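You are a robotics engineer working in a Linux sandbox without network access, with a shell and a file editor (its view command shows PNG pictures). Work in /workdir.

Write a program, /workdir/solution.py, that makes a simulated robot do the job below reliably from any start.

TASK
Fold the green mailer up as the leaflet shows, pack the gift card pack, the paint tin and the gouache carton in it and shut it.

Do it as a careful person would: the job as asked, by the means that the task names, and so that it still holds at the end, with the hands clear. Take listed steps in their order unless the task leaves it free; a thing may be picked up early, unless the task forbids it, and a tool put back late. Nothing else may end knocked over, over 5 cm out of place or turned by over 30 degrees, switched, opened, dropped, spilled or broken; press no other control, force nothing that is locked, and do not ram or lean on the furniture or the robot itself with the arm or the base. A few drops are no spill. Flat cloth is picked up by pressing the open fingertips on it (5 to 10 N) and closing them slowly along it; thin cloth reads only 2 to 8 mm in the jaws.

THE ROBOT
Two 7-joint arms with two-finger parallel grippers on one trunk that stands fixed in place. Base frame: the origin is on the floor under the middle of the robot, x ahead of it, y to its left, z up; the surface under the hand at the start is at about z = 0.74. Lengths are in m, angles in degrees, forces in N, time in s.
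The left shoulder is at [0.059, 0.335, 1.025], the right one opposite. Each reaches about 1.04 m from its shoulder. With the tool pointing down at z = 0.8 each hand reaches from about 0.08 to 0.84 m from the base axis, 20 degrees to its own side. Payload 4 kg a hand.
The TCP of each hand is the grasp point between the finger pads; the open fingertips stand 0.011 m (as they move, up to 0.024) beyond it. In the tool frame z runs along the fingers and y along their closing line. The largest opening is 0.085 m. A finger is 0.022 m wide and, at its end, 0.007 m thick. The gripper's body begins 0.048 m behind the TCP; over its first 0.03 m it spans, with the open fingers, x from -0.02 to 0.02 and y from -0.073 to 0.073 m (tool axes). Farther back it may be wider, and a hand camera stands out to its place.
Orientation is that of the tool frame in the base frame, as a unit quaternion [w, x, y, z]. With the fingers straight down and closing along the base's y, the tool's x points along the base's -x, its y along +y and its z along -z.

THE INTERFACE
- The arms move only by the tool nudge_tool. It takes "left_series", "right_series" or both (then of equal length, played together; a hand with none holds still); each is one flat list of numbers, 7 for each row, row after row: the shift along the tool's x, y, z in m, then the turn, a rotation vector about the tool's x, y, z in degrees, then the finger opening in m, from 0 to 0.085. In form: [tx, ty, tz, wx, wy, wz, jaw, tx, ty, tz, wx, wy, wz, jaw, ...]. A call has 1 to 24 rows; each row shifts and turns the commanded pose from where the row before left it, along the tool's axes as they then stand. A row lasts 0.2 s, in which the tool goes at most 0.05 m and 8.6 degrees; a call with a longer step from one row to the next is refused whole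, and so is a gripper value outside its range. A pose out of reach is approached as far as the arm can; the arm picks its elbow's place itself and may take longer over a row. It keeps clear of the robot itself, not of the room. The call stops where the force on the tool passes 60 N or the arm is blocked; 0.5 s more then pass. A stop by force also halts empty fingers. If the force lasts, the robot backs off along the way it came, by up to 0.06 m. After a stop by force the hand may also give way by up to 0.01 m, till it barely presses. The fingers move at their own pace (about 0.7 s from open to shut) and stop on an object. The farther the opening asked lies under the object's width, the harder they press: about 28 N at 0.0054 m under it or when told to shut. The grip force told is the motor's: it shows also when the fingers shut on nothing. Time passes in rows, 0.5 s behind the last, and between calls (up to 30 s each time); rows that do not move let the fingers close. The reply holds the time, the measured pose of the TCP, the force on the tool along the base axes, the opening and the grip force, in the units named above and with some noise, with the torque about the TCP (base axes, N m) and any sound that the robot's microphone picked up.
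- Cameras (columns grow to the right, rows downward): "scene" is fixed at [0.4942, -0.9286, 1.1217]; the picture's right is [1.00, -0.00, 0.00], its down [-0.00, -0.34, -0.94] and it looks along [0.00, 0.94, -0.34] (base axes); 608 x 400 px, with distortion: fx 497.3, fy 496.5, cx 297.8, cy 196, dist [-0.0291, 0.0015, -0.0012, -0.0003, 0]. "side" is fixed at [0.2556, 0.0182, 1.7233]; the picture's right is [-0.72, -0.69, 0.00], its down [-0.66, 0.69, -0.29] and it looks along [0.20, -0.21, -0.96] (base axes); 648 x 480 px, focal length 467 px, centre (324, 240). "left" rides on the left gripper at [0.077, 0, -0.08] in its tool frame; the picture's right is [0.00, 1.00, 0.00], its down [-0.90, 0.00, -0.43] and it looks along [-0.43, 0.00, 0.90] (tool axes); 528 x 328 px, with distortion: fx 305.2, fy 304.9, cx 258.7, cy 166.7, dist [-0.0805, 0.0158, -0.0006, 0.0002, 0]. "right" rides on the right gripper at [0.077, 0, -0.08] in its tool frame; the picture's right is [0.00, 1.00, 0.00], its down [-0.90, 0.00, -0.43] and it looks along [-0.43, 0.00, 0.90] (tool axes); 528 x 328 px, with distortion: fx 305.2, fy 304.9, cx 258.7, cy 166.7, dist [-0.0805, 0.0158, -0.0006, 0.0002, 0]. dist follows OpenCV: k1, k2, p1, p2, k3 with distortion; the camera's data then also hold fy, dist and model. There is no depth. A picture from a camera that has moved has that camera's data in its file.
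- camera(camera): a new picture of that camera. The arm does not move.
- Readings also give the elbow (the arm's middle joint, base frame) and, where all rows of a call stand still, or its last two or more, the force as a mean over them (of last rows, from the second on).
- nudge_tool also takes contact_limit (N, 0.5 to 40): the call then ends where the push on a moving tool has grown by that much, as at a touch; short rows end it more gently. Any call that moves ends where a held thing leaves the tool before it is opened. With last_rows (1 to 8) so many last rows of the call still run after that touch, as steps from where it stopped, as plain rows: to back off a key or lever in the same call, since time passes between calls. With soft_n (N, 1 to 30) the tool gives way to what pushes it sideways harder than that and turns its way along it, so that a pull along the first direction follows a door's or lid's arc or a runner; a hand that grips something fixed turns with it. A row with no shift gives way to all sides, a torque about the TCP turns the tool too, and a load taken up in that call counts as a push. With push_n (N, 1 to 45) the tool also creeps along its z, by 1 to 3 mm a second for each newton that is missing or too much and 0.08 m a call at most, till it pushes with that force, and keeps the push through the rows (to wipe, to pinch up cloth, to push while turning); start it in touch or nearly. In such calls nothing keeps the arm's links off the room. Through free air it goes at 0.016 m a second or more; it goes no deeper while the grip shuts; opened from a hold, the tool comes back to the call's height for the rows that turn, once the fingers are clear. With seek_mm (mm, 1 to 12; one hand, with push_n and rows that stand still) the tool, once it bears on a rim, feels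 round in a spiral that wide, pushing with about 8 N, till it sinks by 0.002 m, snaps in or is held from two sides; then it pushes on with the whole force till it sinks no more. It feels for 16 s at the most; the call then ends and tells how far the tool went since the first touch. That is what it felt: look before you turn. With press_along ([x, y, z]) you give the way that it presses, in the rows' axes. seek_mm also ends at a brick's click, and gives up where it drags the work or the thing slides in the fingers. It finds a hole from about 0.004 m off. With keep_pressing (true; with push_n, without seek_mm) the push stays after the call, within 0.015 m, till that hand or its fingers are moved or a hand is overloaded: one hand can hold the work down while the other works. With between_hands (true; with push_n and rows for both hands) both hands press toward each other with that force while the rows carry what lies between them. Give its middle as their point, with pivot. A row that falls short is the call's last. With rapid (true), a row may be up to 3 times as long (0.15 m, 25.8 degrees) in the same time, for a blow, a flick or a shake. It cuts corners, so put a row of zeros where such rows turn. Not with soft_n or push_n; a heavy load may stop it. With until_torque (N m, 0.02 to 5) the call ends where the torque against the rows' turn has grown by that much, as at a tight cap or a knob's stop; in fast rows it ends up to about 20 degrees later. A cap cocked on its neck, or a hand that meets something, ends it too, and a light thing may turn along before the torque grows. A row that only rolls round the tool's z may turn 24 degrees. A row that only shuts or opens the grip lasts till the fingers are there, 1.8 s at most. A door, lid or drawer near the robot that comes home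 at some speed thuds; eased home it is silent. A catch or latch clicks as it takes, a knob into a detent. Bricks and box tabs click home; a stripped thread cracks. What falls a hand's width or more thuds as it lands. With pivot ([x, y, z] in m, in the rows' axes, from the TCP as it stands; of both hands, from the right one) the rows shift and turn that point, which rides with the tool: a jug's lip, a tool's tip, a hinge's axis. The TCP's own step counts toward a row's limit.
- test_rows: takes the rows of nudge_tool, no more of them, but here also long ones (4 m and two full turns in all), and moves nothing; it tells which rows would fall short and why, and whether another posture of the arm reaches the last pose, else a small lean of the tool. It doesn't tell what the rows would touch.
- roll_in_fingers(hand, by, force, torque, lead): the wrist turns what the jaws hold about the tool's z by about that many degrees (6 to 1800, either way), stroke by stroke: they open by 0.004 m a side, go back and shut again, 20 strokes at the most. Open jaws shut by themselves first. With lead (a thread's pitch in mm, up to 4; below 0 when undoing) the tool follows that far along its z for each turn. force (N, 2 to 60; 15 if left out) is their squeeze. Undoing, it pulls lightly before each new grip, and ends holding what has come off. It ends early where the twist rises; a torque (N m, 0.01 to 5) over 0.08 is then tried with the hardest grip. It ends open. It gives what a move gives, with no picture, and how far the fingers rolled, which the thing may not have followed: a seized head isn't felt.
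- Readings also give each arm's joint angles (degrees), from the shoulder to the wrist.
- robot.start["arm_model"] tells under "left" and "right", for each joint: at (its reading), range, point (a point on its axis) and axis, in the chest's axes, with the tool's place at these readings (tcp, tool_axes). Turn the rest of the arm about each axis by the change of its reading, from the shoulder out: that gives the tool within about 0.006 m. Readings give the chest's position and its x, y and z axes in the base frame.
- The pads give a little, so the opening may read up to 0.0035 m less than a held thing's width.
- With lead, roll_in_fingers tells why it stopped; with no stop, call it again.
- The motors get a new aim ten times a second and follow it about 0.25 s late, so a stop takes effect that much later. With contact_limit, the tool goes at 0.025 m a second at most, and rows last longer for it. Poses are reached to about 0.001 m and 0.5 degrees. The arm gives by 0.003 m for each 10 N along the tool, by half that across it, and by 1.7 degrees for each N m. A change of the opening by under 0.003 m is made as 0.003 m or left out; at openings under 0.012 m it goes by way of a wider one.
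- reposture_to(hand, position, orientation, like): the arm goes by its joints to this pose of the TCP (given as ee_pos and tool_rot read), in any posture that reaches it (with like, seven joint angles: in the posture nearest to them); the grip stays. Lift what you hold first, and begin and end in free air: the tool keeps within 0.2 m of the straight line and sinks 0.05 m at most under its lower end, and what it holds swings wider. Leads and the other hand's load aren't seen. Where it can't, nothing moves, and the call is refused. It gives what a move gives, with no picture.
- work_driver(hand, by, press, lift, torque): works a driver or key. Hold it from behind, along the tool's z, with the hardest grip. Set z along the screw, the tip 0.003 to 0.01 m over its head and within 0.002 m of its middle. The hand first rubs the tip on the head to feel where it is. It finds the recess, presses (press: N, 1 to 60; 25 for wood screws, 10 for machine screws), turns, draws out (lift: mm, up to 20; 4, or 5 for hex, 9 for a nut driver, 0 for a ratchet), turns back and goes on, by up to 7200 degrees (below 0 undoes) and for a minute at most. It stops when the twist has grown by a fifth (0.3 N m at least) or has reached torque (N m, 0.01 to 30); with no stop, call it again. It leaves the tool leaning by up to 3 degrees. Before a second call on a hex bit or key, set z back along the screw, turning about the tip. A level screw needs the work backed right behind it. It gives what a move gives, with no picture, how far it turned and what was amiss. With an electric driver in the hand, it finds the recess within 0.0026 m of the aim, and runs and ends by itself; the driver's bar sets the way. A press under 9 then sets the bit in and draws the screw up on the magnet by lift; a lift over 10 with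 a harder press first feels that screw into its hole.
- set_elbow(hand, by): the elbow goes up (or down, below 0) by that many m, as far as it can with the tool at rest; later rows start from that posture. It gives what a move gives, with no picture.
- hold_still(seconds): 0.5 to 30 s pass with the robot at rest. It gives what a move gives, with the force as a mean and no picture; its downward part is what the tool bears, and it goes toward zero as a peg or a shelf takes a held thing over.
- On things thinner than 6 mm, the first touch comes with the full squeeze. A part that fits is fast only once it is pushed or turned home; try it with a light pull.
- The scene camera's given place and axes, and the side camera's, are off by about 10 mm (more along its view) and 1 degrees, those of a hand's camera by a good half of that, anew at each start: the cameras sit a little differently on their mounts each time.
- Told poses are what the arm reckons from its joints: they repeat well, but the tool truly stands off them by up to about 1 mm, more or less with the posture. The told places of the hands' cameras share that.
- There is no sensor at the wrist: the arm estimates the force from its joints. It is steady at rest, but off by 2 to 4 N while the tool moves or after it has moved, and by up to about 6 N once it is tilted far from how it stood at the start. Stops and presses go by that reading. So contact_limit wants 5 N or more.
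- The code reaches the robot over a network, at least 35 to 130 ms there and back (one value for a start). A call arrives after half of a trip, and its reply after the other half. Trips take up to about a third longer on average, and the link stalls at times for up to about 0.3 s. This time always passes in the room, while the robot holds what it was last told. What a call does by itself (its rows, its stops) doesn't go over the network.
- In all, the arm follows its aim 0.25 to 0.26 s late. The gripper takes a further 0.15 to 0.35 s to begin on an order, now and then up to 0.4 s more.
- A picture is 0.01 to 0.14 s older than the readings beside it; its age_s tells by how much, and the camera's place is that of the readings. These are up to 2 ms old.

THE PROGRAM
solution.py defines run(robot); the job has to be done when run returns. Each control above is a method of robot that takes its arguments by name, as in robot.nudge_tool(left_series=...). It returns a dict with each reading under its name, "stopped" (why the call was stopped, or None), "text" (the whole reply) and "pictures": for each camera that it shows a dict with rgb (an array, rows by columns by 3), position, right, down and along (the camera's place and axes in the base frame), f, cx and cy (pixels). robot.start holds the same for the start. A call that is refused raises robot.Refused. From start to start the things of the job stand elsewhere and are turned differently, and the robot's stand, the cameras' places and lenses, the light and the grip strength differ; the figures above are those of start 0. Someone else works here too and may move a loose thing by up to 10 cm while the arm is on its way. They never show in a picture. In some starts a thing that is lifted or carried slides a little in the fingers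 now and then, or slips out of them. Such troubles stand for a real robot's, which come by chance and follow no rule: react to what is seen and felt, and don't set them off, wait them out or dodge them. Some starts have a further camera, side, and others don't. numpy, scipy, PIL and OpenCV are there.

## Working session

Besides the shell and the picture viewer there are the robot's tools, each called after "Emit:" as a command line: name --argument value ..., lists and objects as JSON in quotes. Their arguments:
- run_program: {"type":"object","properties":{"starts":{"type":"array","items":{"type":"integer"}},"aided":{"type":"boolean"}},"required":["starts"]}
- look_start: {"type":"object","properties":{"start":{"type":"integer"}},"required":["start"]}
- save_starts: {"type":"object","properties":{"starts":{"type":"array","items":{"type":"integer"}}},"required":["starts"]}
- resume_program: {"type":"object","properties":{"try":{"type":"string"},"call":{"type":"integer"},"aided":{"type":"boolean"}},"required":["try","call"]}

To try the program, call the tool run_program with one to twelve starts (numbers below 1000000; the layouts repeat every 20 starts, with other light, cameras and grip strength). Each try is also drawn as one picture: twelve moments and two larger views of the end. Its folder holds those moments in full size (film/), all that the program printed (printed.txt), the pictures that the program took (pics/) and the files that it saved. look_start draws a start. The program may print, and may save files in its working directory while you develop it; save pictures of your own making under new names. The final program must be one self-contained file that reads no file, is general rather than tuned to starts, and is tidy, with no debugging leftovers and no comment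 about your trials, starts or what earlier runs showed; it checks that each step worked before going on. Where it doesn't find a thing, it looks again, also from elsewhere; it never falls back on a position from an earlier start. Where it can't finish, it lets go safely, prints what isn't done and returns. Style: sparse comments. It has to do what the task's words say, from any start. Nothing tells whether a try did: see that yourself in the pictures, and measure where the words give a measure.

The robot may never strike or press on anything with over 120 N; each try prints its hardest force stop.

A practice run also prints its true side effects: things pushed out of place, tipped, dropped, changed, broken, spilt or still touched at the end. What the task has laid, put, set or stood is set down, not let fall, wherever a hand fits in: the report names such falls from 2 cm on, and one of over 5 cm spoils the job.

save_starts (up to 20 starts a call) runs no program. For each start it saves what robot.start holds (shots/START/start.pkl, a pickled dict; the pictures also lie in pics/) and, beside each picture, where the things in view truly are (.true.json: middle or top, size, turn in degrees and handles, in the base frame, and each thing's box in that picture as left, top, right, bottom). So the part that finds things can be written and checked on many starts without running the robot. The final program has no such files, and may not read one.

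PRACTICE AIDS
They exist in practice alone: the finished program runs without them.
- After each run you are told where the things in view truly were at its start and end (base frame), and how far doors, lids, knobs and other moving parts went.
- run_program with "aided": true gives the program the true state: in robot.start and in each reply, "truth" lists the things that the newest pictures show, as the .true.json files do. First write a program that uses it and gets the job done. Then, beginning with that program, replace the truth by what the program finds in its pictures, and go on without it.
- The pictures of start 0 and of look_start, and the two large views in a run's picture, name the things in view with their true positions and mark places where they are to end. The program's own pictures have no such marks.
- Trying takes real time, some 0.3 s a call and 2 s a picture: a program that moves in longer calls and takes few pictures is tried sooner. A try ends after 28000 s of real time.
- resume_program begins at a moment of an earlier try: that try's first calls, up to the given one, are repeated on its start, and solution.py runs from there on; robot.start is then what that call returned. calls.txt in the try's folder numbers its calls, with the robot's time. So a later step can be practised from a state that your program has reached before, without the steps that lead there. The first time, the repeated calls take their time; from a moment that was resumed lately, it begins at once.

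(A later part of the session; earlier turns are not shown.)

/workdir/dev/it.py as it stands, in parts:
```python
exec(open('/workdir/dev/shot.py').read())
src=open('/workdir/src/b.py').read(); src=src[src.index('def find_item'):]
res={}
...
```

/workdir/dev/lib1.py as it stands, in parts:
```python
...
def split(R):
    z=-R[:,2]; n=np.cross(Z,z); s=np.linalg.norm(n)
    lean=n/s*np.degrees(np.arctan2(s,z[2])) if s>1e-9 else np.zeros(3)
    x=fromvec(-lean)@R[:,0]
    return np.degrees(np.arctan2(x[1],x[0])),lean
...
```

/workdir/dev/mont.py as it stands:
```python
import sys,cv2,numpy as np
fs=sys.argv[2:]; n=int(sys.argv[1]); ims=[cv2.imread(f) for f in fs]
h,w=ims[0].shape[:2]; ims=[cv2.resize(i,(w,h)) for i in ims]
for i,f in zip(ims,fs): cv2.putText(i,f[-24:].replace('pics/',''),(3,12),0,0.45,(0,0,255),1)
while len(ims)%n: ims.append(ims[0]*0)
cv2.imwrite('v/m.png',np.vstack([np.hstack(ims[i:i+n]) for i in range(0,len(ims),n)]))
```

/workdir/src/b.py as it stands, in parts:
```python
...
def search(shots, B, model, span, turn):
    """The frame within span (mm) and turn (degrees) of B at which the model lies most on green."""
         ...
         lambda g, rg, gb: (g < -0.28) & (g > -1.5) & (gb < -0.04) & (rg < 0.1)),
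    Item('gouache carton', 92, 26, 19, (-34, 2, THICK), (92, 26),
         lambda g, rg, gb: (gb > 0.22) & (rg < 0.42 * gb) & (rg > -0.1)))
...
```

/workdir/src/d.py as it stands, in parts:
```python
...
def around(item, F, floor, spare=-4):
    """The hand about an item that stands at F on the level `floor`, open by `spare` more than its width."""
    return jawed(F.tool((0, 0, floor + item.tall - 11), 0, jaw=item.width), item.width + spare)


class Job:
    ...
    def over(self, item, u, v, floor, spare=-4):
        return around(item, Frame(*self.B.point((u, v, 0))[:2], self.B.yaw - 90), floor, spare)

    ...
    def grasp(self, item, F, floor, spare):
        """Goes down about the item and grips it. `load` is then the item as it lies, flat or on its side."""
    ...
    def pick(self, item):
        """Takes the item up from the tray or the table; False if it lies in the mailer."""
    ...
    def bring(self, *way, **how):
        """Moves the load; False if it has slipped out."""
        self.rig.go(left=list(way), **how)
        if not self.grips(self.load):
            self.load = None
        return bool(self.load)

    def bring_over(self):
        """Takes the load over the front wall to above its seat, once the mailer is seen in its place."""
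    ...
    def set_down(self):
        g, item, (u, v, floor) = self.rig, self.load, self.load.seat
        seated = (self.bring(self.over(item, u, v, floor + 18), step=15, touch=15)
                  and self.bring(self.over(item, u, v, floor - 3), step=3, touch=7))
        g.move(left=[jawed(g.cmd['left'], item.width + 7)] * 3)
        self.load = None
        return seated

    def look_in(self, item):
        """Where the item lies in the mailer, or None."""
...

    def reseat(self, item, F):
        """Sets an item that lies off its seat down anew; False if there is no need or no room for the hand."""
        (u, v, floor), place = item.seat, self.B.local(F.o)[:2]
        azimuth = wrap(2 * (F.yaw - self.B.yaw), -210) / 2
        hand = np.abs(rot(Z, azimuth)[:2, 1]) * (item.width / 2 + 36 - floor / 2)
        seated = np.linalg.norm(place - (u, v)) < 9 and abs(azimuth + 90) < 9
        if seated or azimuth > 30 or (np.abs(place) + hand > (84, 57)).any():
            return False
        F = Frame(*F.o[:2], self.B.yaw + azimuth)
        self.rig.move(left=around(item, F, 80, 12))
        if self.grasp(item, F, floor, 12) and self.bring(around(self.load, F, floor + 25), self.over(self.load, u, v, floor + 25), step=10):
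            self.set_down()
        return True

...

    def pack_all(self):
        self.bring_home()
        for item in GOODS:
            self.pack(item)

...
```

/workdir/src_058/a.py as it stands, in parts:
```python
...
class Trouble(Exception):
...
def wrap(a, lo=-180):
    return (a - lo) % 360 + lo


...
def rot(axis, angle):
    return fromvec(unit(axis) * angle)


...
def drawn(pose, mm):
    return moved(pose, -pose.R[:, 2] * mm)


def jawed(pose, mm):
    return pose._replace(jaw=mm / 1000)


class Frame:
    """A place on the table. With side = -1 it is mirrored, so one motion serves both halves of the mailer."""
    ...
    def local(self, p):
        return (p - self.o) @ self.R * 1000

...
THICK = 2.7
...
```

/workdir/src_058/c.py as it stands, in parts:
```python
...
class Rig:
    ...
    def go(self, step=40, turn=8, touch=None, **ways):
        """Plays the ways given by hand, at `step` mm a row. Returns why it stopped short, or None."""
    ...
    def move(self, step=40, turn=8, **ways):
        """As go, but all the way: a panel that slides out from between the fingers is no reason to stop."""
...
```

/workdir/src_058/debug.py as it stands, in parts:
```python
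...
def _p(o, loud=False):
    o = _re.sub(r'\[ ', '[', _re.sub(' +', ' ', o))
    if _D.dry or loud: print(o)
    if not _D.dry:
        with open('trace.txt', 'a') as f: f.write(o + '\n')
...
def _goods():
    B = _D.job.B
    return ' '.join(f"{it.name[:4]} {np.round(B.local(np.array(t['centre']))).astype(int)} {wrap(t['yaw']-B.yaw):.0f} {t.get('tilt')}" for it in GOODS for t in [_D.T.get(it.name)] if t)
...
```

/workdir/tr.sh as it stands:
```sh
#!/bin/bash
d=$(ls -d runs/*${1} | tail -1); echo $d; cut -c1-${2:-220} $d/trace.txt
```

```bash
cd /workdir && ./tr.sh 059_start29 190 | grep -E "grasp|set_down|look_in|reseat|close_lid|brace|shut" | cut -c1-190; python3 dev/mont.py 3 $(ls runs/059_start29/pics/*left.png | tail -9 | sed -n '1p;5p;9p')
```

```text
[10] t=404.3 grasp:951 | l [-372 19 16] w=78.3 gift [-371 17 12] 12 0 pain [-350 -70 12] 17 0 goua [-391 98 13] 16 0
[11] t=406.0 grasp:954 | l [-372 19 10] w=53.9 gift [-371 19 12] 10 0 pain [-350 -70 12] 17 0 goua [-391 98 13] 16 0
[17] t=416.5 set_down:1010 | l [19 3 25] w=53.9 gift [18 1 28] -90 0 pain [-350 -70 12] 17 0 goua [-391 98 13] 16 0
[18] t=418.6 set_down:1011 | l [20 3 9] e=[0 1 4] F=[0 0 6] w=53.9 gift [19 2 11] -90 0 pain [-350 -70 12] 17 0 goua [-391 98 13] 16 0
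[19] t=420.6 set_down:1012 | l [20 3 11] e=[-1 1 4] w=61.2 gift [21 1 11] -90 0 pain [-350 -70 12] 17 0 goua [-391 98 13] 16 0
[20] t=421.6 look_in:1020 | l [19 2 81] w=61.2 gift [21 1 11] -90 0 pain [-350 -70 12] 17 0 goua [-391 98 13] 16 0
[21] t=422.7 look_in:1022 | l [19 -29 106] w=61.2 gift [21 1 11] -90 0 pain [-350 -70 12] 17 0 goua [-391 98 13] 16 0
 ITEM look_in:1023 gift card pack match 0.90 at [0.424 -0.23 ] -178 truth-fit [2.5 0.4 11. ] -2 tilt 0
[31] t=435.6 grasp:951 | l [-350 -69 16] w=73.9 gift [21 1 11] -90 0 pain [-350 -70 12] 17 0 goua [-391 98 13] 16 0
[32] t=437.3 grasp:954 | l [-350 -69 10] w=49.9 gift [21 1 11] -90 0 pain [-350 -69 12] 16 0 goua [-391 98 13] 16 0
[38] t=447.0 set_down:1010 | l [28 3 43] w=49.9 gift [21 1 11] -90 0 pain [27 3 45] -90 0 goua [-391 98 13] 16 0
[39] t=449.1 set_down:1011 | l [28 3 25] e=[-1 1 4] w=49.9 gift [21 1 11] -90 0 pain [28 3 28] -90 0 goua [-391 98 13] 16 0
[40] t=450.7 set_down:1012 | l [28 3 24] w=57.1 gift [21 1 11] -90 0 pain [28 3 27] -90 0 goua [-391 98 13] 16 0
[41] t=452.4 look_in:1020 | l [29 2 80] w=57.1 gift [21 1 11] -90 0 pain [28 3 27] -90 0 goua [-391 98 13] 16 0
[42] t=453.5 look_in:1022 | l [27 -30 107] w=57.1 gift [21 1 11] -90 0 pain [28 3 27] -90 0 goua [-391 98 13] 16 0
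 ITEM look_in:1023 paint tin match 0.95 at [0.426 -0.238] -180 truth-fit [3.5 -0. 27. ] 0 tilt 0
[52] t=466.2 grasp:951 | l [-392 98 14] w=50.5 gift [21 1 11] -90 0 pain [28 3 27] -90 0 goua [-391 98 13] 16 0
[53] t=467.8 grasp:954 | l [-392 98 12] w=25.5 gift [21 1 11] -90 0 pain [28 3 27] -90 0 goua [-391 99 13] 16 0
[59] t=477.1 set_down:1010 | l [-35 2 29] w=25.5 gift [21 1 11] -90 0 pain [28 3 27] -90 0 goua [-35 1 28] -90 0
[60] t=479.5 set_down:1011 | l [-35 2 13] e=[-1 0 6] w=25.5 gift [20 1 11] -90 0 pain [28 3 27] -90 0 goua [-35 1 13] -90 0
[61] t=481.1 set_down:1012 | l [-35 2 14] w=32.8 gift [18 1 11] -90 0 pain [25 3 27] -90 0 goua [-38 1 12] -90 0
[62] t=482.0 look_in:1020 | l [-35 2 77] w=32.8 gift [17 1 11] -90 0 pain [25 3 27] -90 0 goua [-38 1 12] -90 0
[63] t=483.1 look_in:1022 | l [-34 -30 109] w=32.8 gift [17 1 11] -90 0 pain [25 3 27] -90 0 goua [-38 1 12] -90 0
 ITEM look_in:1023 gouache carton match 0.79 at [0.426 -0.172] -2 truth-fit [-5.5 -0.2 12. ] 2 tilt 0
[69] t=493.1 brace:1069 | l [-94 -9 65] w=20.0 | box -3,0,0 llw=97 l=-29 rlw=98
 FIT brace:1070 share 0.84 shift [-4.3 1.3] 0.3 truth-fit [1.3 -1.3] -0.3
[71] t=494.7 brace:1071 | l [-94 -9 58] e=[0 1 6] F=[-1 -1 10] w=21.2 | box -3,0,0 llw=97 l=-29 rlw=98
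[72] t=496.1 close_lid:1090 | l e=[0 1 6] F=[-1 -1 11] w=21.2 | r [151 70 235] w=45.2 | box -3,0,0 llw=97 l=-29 rlw=98 tf=49
[73] t=498.1 close_lid:1091 | l e=[0 1 6] F=[-1 -1 11] w=21.2 | r [0 128 192] w=45.2 | box -3,0,0 llw=97 l=-29 rlw=98 tf=49
[75] t=505.4 close_lid:1092 | l e=[0 1 6] F=[-2 -1 12] w=21.2 | r [0 -11 134] w=45.5 | box -3,0,0 llw=97 l=34 rlw=98 tf=90
[76] t=506.7 close_lid:1095 | l e=[0 1 6] F=[-1 -1 11] w=21.2 | r [0 -16 113] w=46.1 | box -3,0,0 llw=97 l=44 rlw=98 tf=103
[77] t=507.9 close_lid:1095 | l e=[0 1 6] F=[-1 0 11] w=21.2 | r [1 -15 98] w=46.1 | box -3,0,0 llw=97 l=51 rlw=98 tf=114
[78] t=509.4 close_lid:1095 | l e=[0 1 6] F=[-1 0 11] w=21.2 | r [1 -17 92] F=[0 0 5] w=45.2 | box -3,0,0 llw=97 l=55 rlw=98 tf=116
[79] t=511.2 close_lid:1095 | l e=[0 1 6] F=[-2 -1 12] w=21.2 | r [0 -20 87] w=43.5 | box -3,0,0 llw=97 l=61 rlw=97 tf=116
[80] t=512.5 close_lid:1095 | l e=[0 1 7] w=20.0 | r [0 -26 83] w=45.2 | box -3,0,0 llw=97 l=67 rlw=97 tf=105
[81] t=513.5 close_lid:1095 | l [-94 -9 58] e=[0 1 6] F=[-3 0 13] w=21.2 | r [0 -26 82] w=45.2 | box -3,0,0 llw=97 l=68 rlw=97 tf=105
[82] t=514.2 close_lid:1095 | l e=[0 1 6] F=[-3 0 12] w=21.2 | r [0 -27 78] F=[0 0 5] w=44.4 | box -3,0,0 llw=97 l=74 rlw=97 tf=102
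[83] t=515.5 close_lid:1096 | l e=[0 1 6] F=[-4 0 13] w=21.2 | r [0 -36 75] e=[0 3 2] w=63.2 | box -3,0,0 llw=97 l=75 rlw=97 tf=101
[84] t=516.5 close_lid:1098 | l e=[0 1 6] F=[-3 0 12] w=21.2 | r [-1 -39 69] w=62.3 | box -3,0,0 llw=97 l=84 rlw=97 tf=95
[85] t=517.4 close_lid:1098 | l e=[0 1 6] F=[-3 0 13] w=21.2 | r [-1 -40 63] w=62.1 | box -3,0,0 llw=97 l=91 rlw=97 tf=88
[86] t=518.4 close_lid:1098 | l e=[0 1 6] F=[-2 0 12] w=21.2 | r [-1 -37 61] e=[-1 2 3] F=[0 2 9] w=63.5 | box -3,0,0 llw=97 l=91 rlw=97 tf=88
[87] t=521.3 close_lid:1099 | l e=[0 1 6] F=[-2 0 12] w=21.2 | r [-1 -37 61] e=[-1 2 3] F=[0 2 9] w=63.5 | box -3,0,0 llw=97 l=91 rlw=97 tf=88
[88] t=523.3 close_lid:1101 | l e=[0 1 6] F=[-2 0 12] w=21.2 | r [-1 -40 112] w=62.1 | box -3,0,0 llw=97 l=91 rlw=97 tf=88
[89] t=524.6 shut:1110 | l [-156 -10 129] w=20.0 | box -6,0,0 llw=97 l=91 rlw=97 tf=88
[90] t=526.5 shut:1111 | r [150 -44 174] w=84.7 | box -6,0,0 llw=97 l=91 rlw=97 tf=88
```

View /workdir/v/m.png

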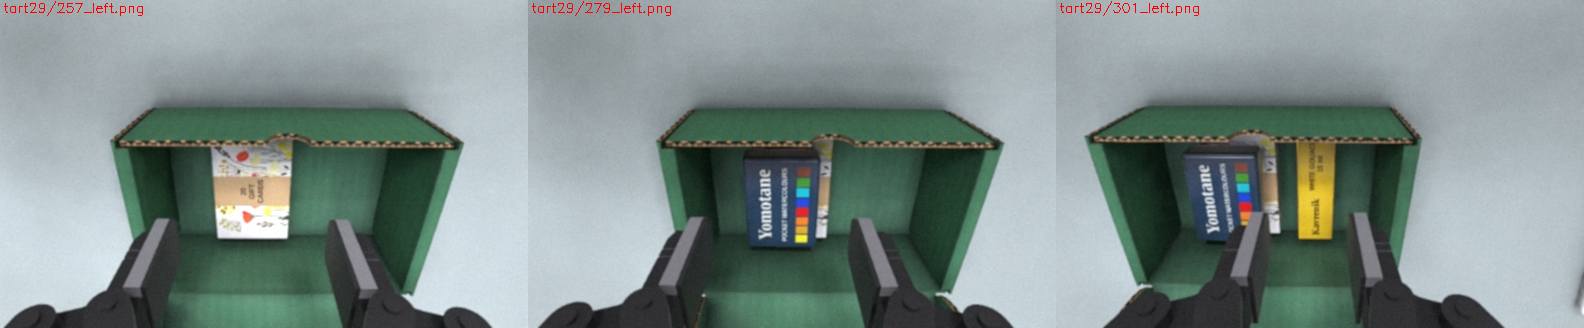

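```bash
cd /workdir && python3 - <<'E'
s=open('src/b.py').read().replace("(-34, 2, THICK)","(-32, 2, THICK)"); open('src/b.py','w').write(s)
s=open('src/d.py').read()
old=s[s.index("    def reseat(self"):s.index("    def pack_all")]
new='''    def reseat(self, item, F, laid):
        """Sets an item that fell in or lies off its seat down anew; False if there is no need or no room for the hand."""
        (u, v, floor), place = item.seat, self.B.local(F.o)[:2]
        azimuth = wrap(2 * (F.yaw - self.B.yaw), -210) / 2
        hand = np.abs(rot(Z, azimuth)[:2, 1]) * (item.width / 2 + 34 - floor / 2)
        seated = laid and np.linalg.norm(place - (u, v)) < 9 and abs(azimuth + 90) < 9
        if seated or azimuth > 30 or (np.abs(place) + hand > (88, 60)).any():
            return False
        F = Frame(*F.o[:2], self.B.yaw + azimuth)
        self.rig.move(left=around(item, F, 80, 12))
        if self.grasp(item, F, floor, 12):
            if self.bring(around(self.load, F, floor + 25), self.over(self.load, u, v, floor + 25), step=10):
                self.set_down()
        return True

    def pack(self, item):
        for _ in range(4):
            picked = self.pick(item)
            laid = picked and self.bring_over() and self.set_down()
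            F = self.look_in(item)
            for again in (False, True):
                if F and self.reseat(item, F, laid or again):
                    F = self.look_in(item) or F
            self.rig.move(left=[self.over(item, u, -55, 100, 7) for u in (-40, -190)])
            if F or laid or not picked:
                return
        raise Trouble(f'the {item.name} could not be packed')

'''
s=s.replace(old,new); open('src/d.py','w').write(s)
E
cat > dev/x1.py <<'E'
# card dropped on the table, tin dropped over the box off its seat, carton dropped while lowering
_DONE=set()
_bo=Job.bring_over
def _bring_over(self):
    g=self.rig; it=self.load
    if it.name not in _DONE:
        _DONE.add(it.name)
        way=[drawn(g.cmd['left'],35)]+[self.over(it,*p) for p in ((-190,-55,45),(-170,-55,82),(-40,-55,82))]
        if 'gift' in it.name: way=way[:2]+[self.over(it,-150,-50,70)]
        if 'paint' in it.name: way+=[self.over(it,-5,-12,80)]
        if 'goua' in it.name: way+=[self.over(it,-32,-15,82)]
        g.go(left=way); g.go(left=[jawed(g.cmd['left'],it.width+12)]*3); _p('DROP '+_goods())
        return self.bring(jawed(g.cmd['left'],it.width-4),jawed(g.cmd['left'],it.width-4))
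    return _bo(self)
Job.bring_over=_bring_over
E
./mk.py dbg -x dev/x1.py -r 055_start29 391.4 pack_all
```

```text
try 055_start29 call 193 391.4
```

Emit:
resume_program --try "055_start29" --call 193 --aided true

```text
start 29: the program ran to its end; ended at 609 s after 142 calls; force stops 0; side effects: kit tin was dropped, not set down; paint tin was let fall 5 cm into its place; gouache carton was let fall 4 cm into its place; picture: runs/060_start29/film.png
truly, at the start (base frame, m): green mailer middle [0.4, -0.213, 0.741], turned -118.0 degrees; gift card pack middle [0.437, 0.161, 0.752], turned -78.0 degrees; green mailer inside top [0.404, -0.215, 0.743], turned -118.0 degrees; paint tin middle [0.35, 0.14, 0.752], turned -73.0 degrees; gouache carton middle [0.518, 0.181, 0.753], turned -74.0 degrees; goods tray middle [0.433, 0.16, 0.745], turned -76.0 degrees; green mailer back wall middle [0.476, -0.254, 0.741], turned to -0.0 degrees (shut 90.0, open 0.0); green mailer left back ear middle [0.526, -0.157, 0.741], turned to 0.0 degrees (shut 90.0, open 0.0); green mailer lid middle [0.55, -0.293, 0.741], turned to -0.0 degrees (shut 90.0, open 0.0); green mailer left lid wing middle [0.597, -0.205, 0.741], turned to 0.0 degrees (shut 90.0, open 0.0); green mailer left outer wall middle [0.457, -0.108, 0.741], turned to -0.0 degrees (shut 90.0, open 0.0); green mailer right back ear middle [0.424, -0.349, 0.741], turned to 0.0 degrees (shut 90.0, open 0.0); green mailer right lid wing middle [0.503, -0.382, 0.741], turned to 0.0 degrees (shut 90.0, open 0.0); green mailer left inner wall middle [0.489, -0.047, 0.741], turned to 0.0 degrees (shut 90.0, open 0.0); green mailer left wall top middle [0.473, -0.077, 0.741], turned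 to 0.0 degrees (shut 90.0, open 0.0); green mailer tuck flap middle [0.621, -0.331, 0.741], turned to -0.0 degrees (shut 90.0, open 0.0)
truly, at the end (base frame, m): green mailer middle [0.436, -0.217, 0.741], turned -89.0 degrees; gift card pack middle [0.437, -0.235, 0.751], turned 180.0 degrees; green mailer inside top [0.44, -0.217, 0.743], turned -89.0 degrees; paint tin middle [0.434, -0.243, 0.767], turned -180.0 degrees; gouache carton middle [0.43, -0.179, 0.752], turned -179.0 degrees; green mailer left wall top middle [0.434, -0.131, 0.804], turned to 91.0 degrees (shut 90.0, open 0.0); green mailer left lid wing middle [0.431, -0.142, 0.817], turned to 96.8 degrees (shut 90.0, open 0.0); green mailer right lid wing middle [0.433, -0.291, 0.817], turned to 97.4 degrees (shut 90.0, open 0.0); green mailer left outer wall middle [0.434, -0.128, 0.773], turned to 89.6 degrees (shut 90.0, open 0.0); green mailer right wall top middle [0.437, -0.302, 0.805], turned to 89.5 degrees (shut 90.0, open 0.0); green mailer left inner wall middle [0.434, -0.135, 0.773], turned to 88.4 degrees (shut 90.0, open 0.0); green mailer tuck flap middle [0.376, -0.218, 0.863], turned to 41.5 degrees (shut 90.0, open 0.0); green mailer right outer wall middle [0.437, -0.305, 0.773], turned to 89.6 degrees (shut 90.0, open 0.0); green mailer right inner wall middle [0.437, -0.298, 0.774], turned to 89.8 degrees (shut 90.0, open 0.0); green mailer lid middle [0.446, -0.216, 0.835], turned to 52.8 degrees (shut 90.0, open 0.0); green mailer front wall middle [0.382, -0.217, 0.773], turned to 90.6 degrees (shut 90.0, open 0.0)
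truly, parts that move: green mailer back wall turns from 90 (shut) to 0 (open) degrees: -0 at the start, -0 to 91.2 on the way, 91.2 at the end; green mailer left back ear turns from 90 (shut) to 0 (open) degrees: 0 at the start, 0 to 90 on the way, 89.5 at the end; green mailer lid turns from 90 (shut) to 0 (open) degrees: -0 at the start, -29.4 to 86.8 on the way, 52.8 at the end; green mailer left lid wing turns from 90 (shut) to 0 (open) degrees: 0 at the start, 0 to 96.9 on the way, 96.8 at the end; green mailer left outer wall turns from 90 (shut) to 0 (open) degrees: -0 at the start, -0 to 90.4 on the way, 89.6 at the end; green mailer right back ear turns from 90 (shut) to 0 (open) degrees: 0 at the start, 0 to 0 on the way, 0 at the end; green mailer right lid wing turns from 90 (shut) to 0 (open) degrees: 0 at the start, 0 to 97.5 on the way, 97.4 at the end; green mailer left inner wall turns from 90 (shut) to 0 (open) degrees: 0 at the start, 0 to 88.8 on the way, 88.4 at the end
The mailer is folded, packed and shut.
END | box 7,16,1 llw=97 l=53 rlw=97 tf=42 gift [25 17 11] -90 0 pain [33 14 27] -90 0 goua [-31 10 12] -89 0
```

```bash
cd /workdir && ./tr.sh _start29 190 | grep -E "runs|DROP|ITEM|NOTE|grasp|set_down|look_in|reseat|PROUD" | cut -c1-190
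```

```text
runs/060_start29
 ITEM seek:934 gift card pack match 0.92 at [0.439 0.162] -78 truth-fit [0.1 -2.1 12. ] 0 tilt 0
 ITEM pick:970 gift card pack match 0.91 at [0.439 0.162] -78 truth-fit [0.1 -2.1 12. ] 0 tilt 0
 ITEM pick:970 gift card pack match 0.92 at [0.438 0.162] -78 truth-fit [0.4 -0.6 12. ] 0 tilt 0
[10] t=404.3 grasp:951 | l [-373 20 16] w=78.3 gift [-371 17 12] 12 0 pain [-350 -70 12] 17 0 goua [-391 98 13] 16 0
[11] t=406.1 grasp:954 | l [-373 20 10] w=53.9 gift [-372 20 12] 12 0 pain [-350 -70 12] 17 0 goua [-391 98 13] 16 0
DROP gift [-151 -51 8] -90 0 pain [-350 -70 12] 17 0 goua [-391 98 13] 16 0
[15] t=413.8 look_in:1020 | l [-151 -49 79] w=50.5 gift [-151 -51 8] -90 0 pain [-350 -70 12] 17 0 goua [-391 98 13] 16 0
[16] t=416.3 look_in:1022 | l [19 -29 107] w=61.2 gift [-151 -51 8] -90 0 pain [-350 -70 12] 17 0 goua [-391 98 13] 16 0
 ITEM look_in:1023 gift card pack match 0.29 at [0.38 -0.094] -142 truth-fit [-12.9 -34.4 8. ] -38 tilt 0
 ITEM seek:934 gift card pack match 0.48 at [0.22 0.194] -12 truth-fit [198.4 -217. 8. ] 12 tilt 0
 ITEM seek:934 gift card pack match 0.90 at [0.37 -0.055] -2 truth-fit [-0.9 -3.5 8. ] 2 tilt 0
 ITEM pick:970 gift card pack match 0.86 at [0.372 -0.06 ] -178 truth-fit [2.5 -1.1 8. ] -2 tilt 0
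 ITEM pick:970 gift card pack match 0.86 at [0.368 -0.058] -178 truth-fit [-0.5 0.5 8. ] -2 tilt 0
[29] t=442.4 grasp:951 | l [-150 -47 22] e=[0 1 7] w=78.3 gift [-151 -51 8] -90 0 pain [-350 -70 12] 17 0 goua [-391 98 13] 16 0
[30] t=444.0 grasp:954 | l [-151 -49 16] w=49.9 gift [-152 -51 8] -90 0 pain [-350 -70 12] 17 0 goua [-391 98 13] 16 0
[31] t=445.8 grasp:954 | l [-150 -50 54] w=11.9 gift [-152 -51 8] -90 0 pain [-350 -70 12] 17 0 goua [-391 98 13] 16 0
[32] t=447.7 grasp:958 | l [-150 -50 64] w=78.3 gift [-152 -51 8] -90 0 pain [-350 -70 12] 17 0 goua [-391 98 13] 16 0
 ITEM pick:970 gift card pack match 0.90 at [0.368 -0.058] -178 truth-fit [-0.5 -0.5 8. ] -2 tilt 0
 ITEM pick:970 gift card pack match 0.87 at [0.368 -0.058] -178 truth-fit [-0.5 -0.5 8. ] -2 tilt 0
[38] t=453.3 grasp:951 | l [-152 -52 22] e=[0 0 6] w=78.3 gift [-152 -51 8] -90 0 pain [-350 -70 12] 17 0 goua [-391 98 13] 16 0
[39] t=454.8 grasp:954 | l [-152 -52 16] w=49.9 gift [-152 -51 8] -89 0 pain [-350 -70 12] 17 0 goua [-391 98 13] 16 0
[40] t=456.7 grasp:954 | l [-152 -52 54] w=11.9 gift [-153 -51 8] -89 0 pain [-350 -70 12] 17 0 goua [-391 98 13] 16 0
[41] t=458.5 grasp:958 | l [-152 -52 64] w=78.0 gift [-153 -51 8] -89 0 pain [-350 -70 12] 17 0 goua [-391 98 13] 16 0
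 ITEM pick:970 gift card pack match 0.90 at [0.368 -0.057] -178 truth-fit [-0.5 0. 8. ] -1 tilt 0
 ITEM pick:970 gift card pack match 0.87 at [0.368 -0.057] -178 truth-fit [-0.5 0. 8. ] -1 tilt 0
[47] t=464.0 grasp:951 | l [-153 -52 21] e=[0 0 5] w=78.0 gift [-153 -51 8] -89 0 pain [-350 -70 12] 17 0 goua [-391 98 13] 16 0
[48] t=466.2 grasp:954 | l [-154 -52 16] w=49.9 gift [-154 -51 8] -89 0 pain [-350 -70 12] 17 0 goua [-391 98 13] 16 0
[49] t=468.1 grasp:954 | l [-154 -52 52] w=11.9 gift [-154 -51 8] -89 0 pain [-350 -70 12] 17 0 goua [-391 98 13] 16 0
[50] t=470.1 grasp:958 | l [-154 -52 63] w=78.0 gift [-154 -51 8] -89 0 pain [-350 -70 12] 17 0 goua [-391 98 13] 16 0
 ITEM pick:970 gift card pack match 0.90 at [0.368 -0.055] -178 truth-fit [-0.5 0.5 8. ] -1 tilt 0
 ITEM pick:970 gift card pack match 0.89 at [0.368 -0.055] -178 truth-fit [-0.5 0.5 8. ] -1 tilt 0
[56] t=475.3 grasp:951 | l [-154 -51 19] e=[0 0 3] F=[-1 0 5] w=78.9 gift [-154 -51 8] -89 0 pain [-350 -70 12] 17 0 goua [-391 98 13] 16 0
[57] t=477.5 grasp:954 | l [-155 -52 9] w=53.9 gift [-156 -51 8] -88 0 pain [-350 -70 12] 17 0 goua [-391 98 13] 16 0
[63] t=485.1 set_down:1010 | l [19 1 25] w=53.9 gift [19 2 24] -90 0 pain [-350 -70 12] 17 0 goua [-391 98 13] 16 0
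[64] t=487.2 set_down:1011 | l [19 1 12] e=[0 -1 7] w=53.9 gift [19 2 11] -90 0 pain [-350 -70 12] 17 0 goua [-391 98 13] 16 0
[65] t=488.6 set_down:1012 | l [19 1 14] w=61.2 gift [20 2 11] -90 0 pain [-350 -70 12] 17 0 goua [-391 98 13] 16 0
[66] t=489.5 look_in:1020 | l [19 1 82] w=61.2 gift [20 2 11] -90 0 pain [-350 -70 12] 17 0 goua [-391 98 13] 16 0
[67] t=490.7 look_in:1022 | l [19 -30 106] w=61.2 gift [20 2 11] -90 0 pain [-350 -70 12] 17 0 goua [-391 98 13] 16 0
 ITEM look_in:1023 gift card pack match 0.89 at [0.425 -0.23 ] -178 truth-fit [3. -0.6 11. ] -2 tilt 0
 ITEM seek:934 paint tin match 0.83 at [0.354 0.139] -72 truth-fit [-2. -3. 12.] -1 tilt 0
 ITEM pick:970 paint tin match 0.94 at [0.351 0.139] -74 truth-fit [-1.1 -0.2 12. ] 1 tilt 0
 ITEM pick:970 paint tin match 0.83 at [0.351 0.137] -74 truth-fit [-2.5 0.2 12. ] 1 tilt 0
[77] t=503.2 grasp:951 | l [-349 -72 16] w=73.9 gift [20 2 11] -90 0 pain [-350 -70 12] 17 0 goua [-391 98 13] 16 0
[78] t=505.5 grasp:954 | l [-349 -71 10] w=49.9 gift [20 2 11] -90 0 pain [-350 -71 12] 16 0 goua [-391 98 13] 16 0
DROP gift [20 2 11] -90 0 pain [-7 -12 27] -90 0 goua [-391 98 13] 16 0
[82] t=514.3 look_in:1020 | l [-6 -12 86] w=46.4 gift [20 2 11] -90 0 pain [-7 -12 27] -90 0 goua [-391 98 13] 16 0
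[83] t=515.4 look_in:1022 | l [28 -31 107] w=57.1 gift [20 2 11] -90 0 pain [-7 -12 27] -90 0 goua [-391 98 13] 16 0
 ITEM look_in:1023 paint tin match 0.62 at [0.412 -0.204] -180 truth-fit [3.5 -0.5 27. ] 0 tilt 0
[85] t=517.1 reseat:1035 | l [-7 -9 89] w=62.3 gift [20 2 11] -90 0 pain [-7 -12 27] -90 0 goua [-391 98 13] 16 0
[86] t=520.3 grasp:951 | l [-7 -8 28] w=62.3 gift [20 2 11] -90 0 pain [-7 -12 27] -90 0 goua [-391 98 13] 16 0
[87] t=522.0 grasp:954 | l [-7 -8 25] w=49.9 gift [20 2 11] -90 0 pain [-8 -11 28] -90 0 goua [-391 98 13] 16 0
[88] t=524.1 reseat:1037 | l [29 2 50] w=49.9 gift [20 2 11] -90 0 pain [28 -1 52] -90 0 goua [-391 98 13] 16 0
[89] t=524.9 set_down:1010 | l [29 2 42] w=49.9 gift [20 2 11] -90 0 pain [28 -1 44] -90 0 goua [-391 98 13] 16 0
[90] t=526.9 set_down:1011 | l [29 2 25] e=[0 0 3] w=49.9 gift [20 2 11] -90 0 pain [29 -1 28] -90 0 goua [-391 98 13] 16 0
[91] t=528.9 set_down:1012 | l [29 2 26] e=[0 1 3] w=57.1 gift [20 2 11] -90 0 pain [29 0 27] -90 0 goua [-391 98 13] 16 0
[92] t=529.9 look_in:1020 | l [29 2 80] w=57.1 gift [20 2 11] -90 0 pain [29 0 27] -90 0 goua [-391 98 13] 16 0
[93] t=531.0 look_in:1022 | l [28 -30 107] w=57.1 gift [20 2 11] -90 0 pain [29 0 27] -90 0 goua [-391 98 13] 16 0
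 ITEM look_in:1023 paint tin match 0.93 at [0.422 -0.238] -180 truth-fit [2. 1. 27.] 0 tilt 0
 ITEM seek:934 gouache carton match 0.79 at [0.518 0.18 ] -76 truth-fit [-1.6 -0.1 13. ] 2 tilt 0
 ITEM pick:970 gouache carton match 0.88 at [0.518 0.181] -74 truth-fit [-0.1 -0.5 13. ] 0 tilt 0
 ITEM pick:970 gouache carton match 0.89 at [0.518 0.181] -74 truth-fit [-0.1 -0.5 13. ] 0 tilt 0
[103] t=544.8 grasp:951 | l [-392 97 15] w=50.5 gift [20 2 11] -90 0 pain [29 0 27] -90 0 goua [-391 98 13] 16 0
[104] t=546.7 grasp:954 | l [-392 97 13] w=25.5 gift [20 2 11] -90 0 pain [29 0 27] -90 0 goua [-391 98 14] 16 0
DROP gift [20 3 11] -90 0 pain [29 0 27] -90 0 goua [-33 -13 41] -90 42
[108] t=555.5 look_in:1020 | l [-33 -15 90] w=22.0 gift [20 3 11] -90 0 pain [29 0 27] -90 0 goua [-33 -13 41] -90 42
[109] t=556.6 look_in:1022 | l [-32 -30 109] w=32.8 gift [20 3 11] -90 0 pain [29 0 27] -90 0 goua [-33 -13 41] -90 42
 ITEM look_in:1023 gouache carton match 0.48 at [0.408 -0.172] -8 truth-fit [-0.8 -5.2 41. ] 8 tilt 42
[111] t=558.1 reseat:1035 | l [-39 -12 89] w=38.0 gift [20 3 11] -90 0 pain [29 0 27] -90 0 goua [-33 -13 41] -90 42
[112] t=561.9 grasp:951 | l [-37 -12 23] e=[1 0 12] w=38.0 gift [19 2 11] -90 0 pain [29 0 27] -90 0 goua [-36 -5 12] -89 0
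[113] t=563.6 grasp:958 | l [-39 -12 24] w=38.0 gift [19 2 11] -90 0 pain [29 -1 27] -90 0 goua [-36 -5 12] -89 0
[114] t=564.5 look_in:1020 | l [-39 -12 77] w=38.0 gift [19 2 11] -90 0 pain [28 -1 27] -90 0 goua [-36 -5 12] -89 0
[115] t=565.5 look_in:1022 | l [-33 -31 109] w=32.8 gift [19 2 11] -90 0 pain [28 -1 27] -90 0 goua [-36 -5 12] -89 0
 ITEM look_in:1023 gouache carton match 0.74 at [0.425 -0.174] -2 truth-fit [-10. -0.8 12. ] 3 tilt 0
 PROUD 1.0
```

```bash
cd /workdir && ./tr.sh 060_start29 190 | tail -32; python3 dev/mont.py 3 $(ls runs/060_start29/pics/*right.png | tail -3) $(ls runs/060_start29/film/* | tail -3)
```

```text
[111] t=558.1 reseat:1035 | l [-39 -12 89] w=38.0 gift [20 3 11] -90 0 pain [29 0 27] -90 0 goua [-33 -13 41] -90 42
[112] t=561.9 grasp:951 | l [-37 -12 23] e=[1 0 12] w=38.0 gift [19 2 11] -90 0 pain [29 0 27] -90 0 goua [-36 -5 12] -89 0
[113] t=563.6 grasp:958 | l [-39 -12 24] w=38.0 gift [19 2 11] -90 0 pain [29 -1 27] -90 0 goua [-36 -5 12] -89 0
[114] t=564.5 look_in:1020 | l [-39 -12 77] w=38.0 gift [19 2 11] -90 0 pain [28 -1 27] -90 0 goua [-36 -5 12] -89 0
[115] t=565.5 look_in:1022 | l [-33 -31 109] w=32.8 gift [19 2 11] -90 0 pain [28 -1 27] -90 0 goua [-36 -5 12] -89 0
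 ITEM look_in:1023 gouache carton match 0.74 at [0.425 -0.174] -2 truth-fit [-10. -0.8 12. ] 3 tilt 0
[117] t=568.0 pack:1049 | l [-191 -56 107] w=32.8 gift [19 2 11] -90 0 pain [28 -1 27] -90 0 goua [-36 -5 12] -89 0
[118] t=568.9 bring_home:918 | r [150 -45 175] w=85.0 | box 2,-0,1 llw=97 l=-29 rlw=98 tf=49
 FIT bring_home:919 share 0.84 shift [0.3 0.7] 1.0 truth-fit [1.7 -0.7] 0.0
[121] t=576.8 brace:1070 | l [-95 -10 65] w=20.0 | box 2,-0,1 llw=97 l=-29 rlw=98
 FIT brace:1071 share 0.84 shift [0.4 0.8] 1.0 truth-fit [1.6 -0.8] 0.0
[123] t=578.5 brace:1072 | l [-95 -10 52] w=19.7 | box 7,-0,1 llw=97 l=-29 rlw=97
[124] t=579.8 close_lid:1091 | l w=20.0 | r [150 70 236] w=45.2 | box 7,-0,1 llw=97 l=-29 rlw=97 tf=49
[125] t=581.8 close_lid:1092 | l w=20.0 | r [1 128 192] w=45.2 | box 7,-0,1 llw=97 l=-29 rlw=97 tf=49
[127] t=589.0 close_lid:1093 | l w=20.0 | r [1 -10 135] w=45.5 | box 7,-0,1 llw=97 l=34 rlw=97 tf=89
[128] t=590.4 close_lid:1096 | l w=20.0 | r [1 -15 112] w=46.1 | box 7,10,0 llw=97 l=47 rlw=97 tf=88
[129] t=592.2 close_lid:1096 | l w=20.0 | r [0 -13 97] w=37.1 | box 7,20,0 llw=97 l=61 rlw=97 tf=85
[130] t=593.2 close_lid:1096 | l w=20.0 | r [1 -17 91] w=45.5 | box 7,23,0 llw=97 l=67 rlw=97 tf=68
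[131] t=594.1 close_lid:1096 | l w=20.0 | r [0 -22 86] w=45.5 | box 7,23,0 llw=97 l=69 rlw=97 tf=64
[132] t=595.0 close_lid:1096 | l w=20.0 | r [0 -24 81] w=45.5 | box 7,23,0 llw=97 l=74 rlw=97 tf=52
[133] t=595.7 close_lid:1096 | l w=20.0 | r [0 -26 77] w=45.5 | box 7,22,0 llw=97 l=78 rlw=97 tf=51
[134] t=597.1 close_lid:1097 | l w=20.0 | r [0 -37 73] w=62.9 | box 7,19,1 llw=97 l=81 rlw=97 tf=51
[135] t=598.0 close_lid:1099 | l w=20.0 | r [0 -39 68] w=62.9 | box 7,19,1 llw=97 l=86 rlw=97 tf=48
[136] t=598.9 close_lid:1099 | l w=20.0 | r [0 -36 67] e=[0 4 4] F=[2 3 9] w=64.4 | box 7,19,1 llw=97 l=86 rlw=97 tf=40
[137] t=600.5 close_lid:1099 | l w=20.0 | r [0 -33 65] e=[0 6 5] F=[2 4 13] w=65.3 | box 6,19,1 llw=97 l=87 rlw=97 tf=36
[138] t=603.5 close_lid:1100 | l w=20.0 | r [0 -33 65] e=[0 6 5] F=[2 4 13] w=65.3 | box 6,18,1 llw=97 l=87 rlw=97 tf=36
[139] t=605.4 close_lid:1102 | l w=20.0 | r [0 -39 113] w=62.3 | box 7,16,1 llw=97 l=57 rlw=97 tf=41
 PROUD 1.0
[140] t=606.7 shut:1111 | l [-157 -11 130] w=20.0 | box 7,16,1 llw=97 l=57 rlw=97 tf=42
[141] t=608.6 shut:1112 | r [150 -45 175] w=85.0 | box 7,16,1 llw=97 l=53 rlw=97 tf=42
 FIT sight:562 share 0.83 shift [6.1 15.8] 1.0 truth-fit [0.9 0.1] -0.0
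END | box 7,16,1 llw=97 l=53 rlw=97 tf=42 gift [25 17 11] -90 0 pain [33 14 27] -90 0 goua [-31 10 12] -89 0
```

View /workdir/v/m.png

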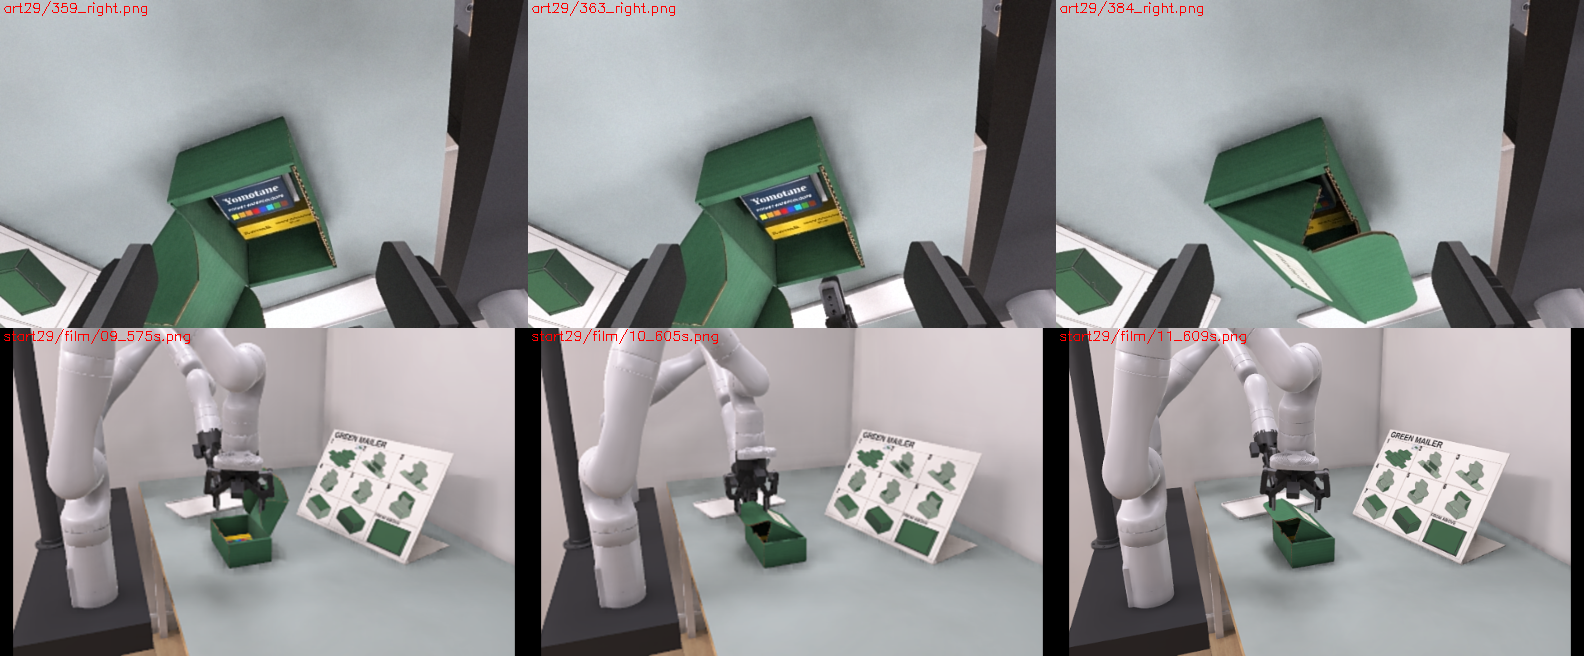

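```bash
cd /workdir && python3 - <<'E'
import glob,re,numpy as np
for d in sorted(glob.glob('runs/05[3-9]*')):
    try: L=open(d+'/trace.txt').read().split('\n')
    except: continue
    r=[]
    for l in L:
        m=re.search(r'FIT (bring_home|brace|bring_over|pack|shut)\S* share ([\d.]+) shift .* truth-fit \[\s*(\S+)\s+(\S+?)\s*\] (\S+)',l)
        if m: r.append([float(x) for x in m.groups()[1:]])
    if r:
        r=np.array(r); print(d[5:],len(r),'mean',np.round(r.mean(0),2),'min',np.round(r.min(0),1),'max',np.round(r.max(0),1))
E
grep -h "brace:1071 |\|brace:10.. | l \[-9. -.* 5" runs/05[58]*/trace.txt | cut -c1-120
```

```text
053_start9 2 mean [ 0.57  1.   -1.    0.45] min [ 0.6  0.6 -1.3  0.1] max [ 0.6  1.4 -0.7  0.8]
054_start20 2 mean [ 0.55  1.35 -1.2   0.85] min [ 0.5  1.1 -2.   0.3] max [ 0.6  1.6 -0.4  1.4]
054_start21 2 mean [ 0.59  2.1  -0.3   0.3 ] min [ 0.6  1.8 -0.5  0.1] max [ 0.6  2.4 -0.1  0.5]
054_start22 2 mean [ 0.56  1.15 -0.8   0.45] min [ 0.5  1.  -1.1 -0. ] max [ 0.6  1.3 -0.5  0.9]
054_start24 2 mean [ 0.62  1.55 -0.55  0.35] min [ 0.6  1.2 -0.9  0.2] max [ 0.6  1.9 -0.2  0.5]
054_start25 2 mean [ 0.56  1.5  -0.75  1.25] min [ 0.6  1.4 -0.8  1.1] max [ 0.6  1.6 -0.7  1.4]
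054_start26 2 mean [ 0.56  1.25 -0.85  0.3 ] min [ 0.6  1.2 -0.9  0.2] max [ 0.6  1.3 -0.8  0.4]
054_start27 2 mean [ 0.6  0.1 -0.5  0. ] min [ 0.6 -0.  -0.6 -0.1] max [ 0.6  0.2 -0.4  0.1]
055_start23 2 mean [ 0.8   3.05 -0.85  0.  ] min [ 0.8  2.7 -1.1 -0.2] max [ 0.8  3.4 -0.6  0.2]
055_start27 2 mean [ 0.82  1.25 -1.25 -0.05] min [ 0.8  0.8 -1.5 -0.1] max [ 0.8  1.7 -1.   0. ]
055_start28 2 mean [ 0.84  1.45 -0.05 -0.25] min [ 0.8  1.3 -0.2 -0.3] max [ 0.8  1.6  0.1 -0.2]
055_start29 2 mean [ 0.82  1.3  -1.35 -0.15] min [ 0.8  1.3 -1.7 -0.2] max [ 0.8  1.3 -1.  -0.1]
055_start30 3 mean [ 0.74  3.53 -0.27  0.83] min [ 0.7  3.3 -0.9 -0. ] max [0.8 4.  0.5 1.5]
055_start31 2 mean [ 0.86  0.95 -2.   -0.2 ] min [ 0.9  0.8 -2.2 -0.2] max [ 0.9  1.1 -1.8 -0.2]
058_start32 10 mean [ 0.82  2.66 -1.34 -0.02] min [ 0.7  1.6 -2.2 -0.4] max [ 0.8  3.7 -0.8  0.3]
058_start33 10 mean [ 0.75  1.96 -0.47  0.27] min [ 0.6  1.4 -1.8  0. ] max [0.8 2.5 0.2 1.4]
058_start34 10 mean [ 0.84  1.99 -1.07 -0.  ] min [ 0.8  1.4 -1.7 -0.3] max [ 0.9  3.  -0.6  0.2]
058_start35 10 mean [ 0.83  1.6  -0.8  -0.09] min [ 0.7  1.1 -1.5 -0.3] max [ 0.9  2.9 -0.3  0.1]
059_start29 9 mean [ 0.81  1.38 -1.51 -0.23] min [ 0.7  1.1 -2.  -0.3] max [ 0.8  2.3 -1.3 -0.2]
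[262] t=513.8 brace:1071 | l [-93 -9 58] e=[1 1 6] F=[-1 2 12] w=21.3 | box 2,2,0 llw=97 l=-30 rlw=96
[268] t=510.7 brace:1071 | l [-94 -10 58] e=[0 0 6] F=[-3 -2 14] w=20.4 | box 0,4,0 llw=96 l=-29 rlw=98
[271] t=518.9 brace:1071 | l [-94 -10 57] e=[0 0 5] F=[-2 -1 11] w=20.8 | box 2,2,0 llw=98 l=-30 rlw=97
[261] t=505.6 brace:1071 | l [-94 -11 58] e=[1 -1 6] F=[-2 -3 12] w=20.8 | box 0,2,0 llw=96 l=-29 rlw=96
```

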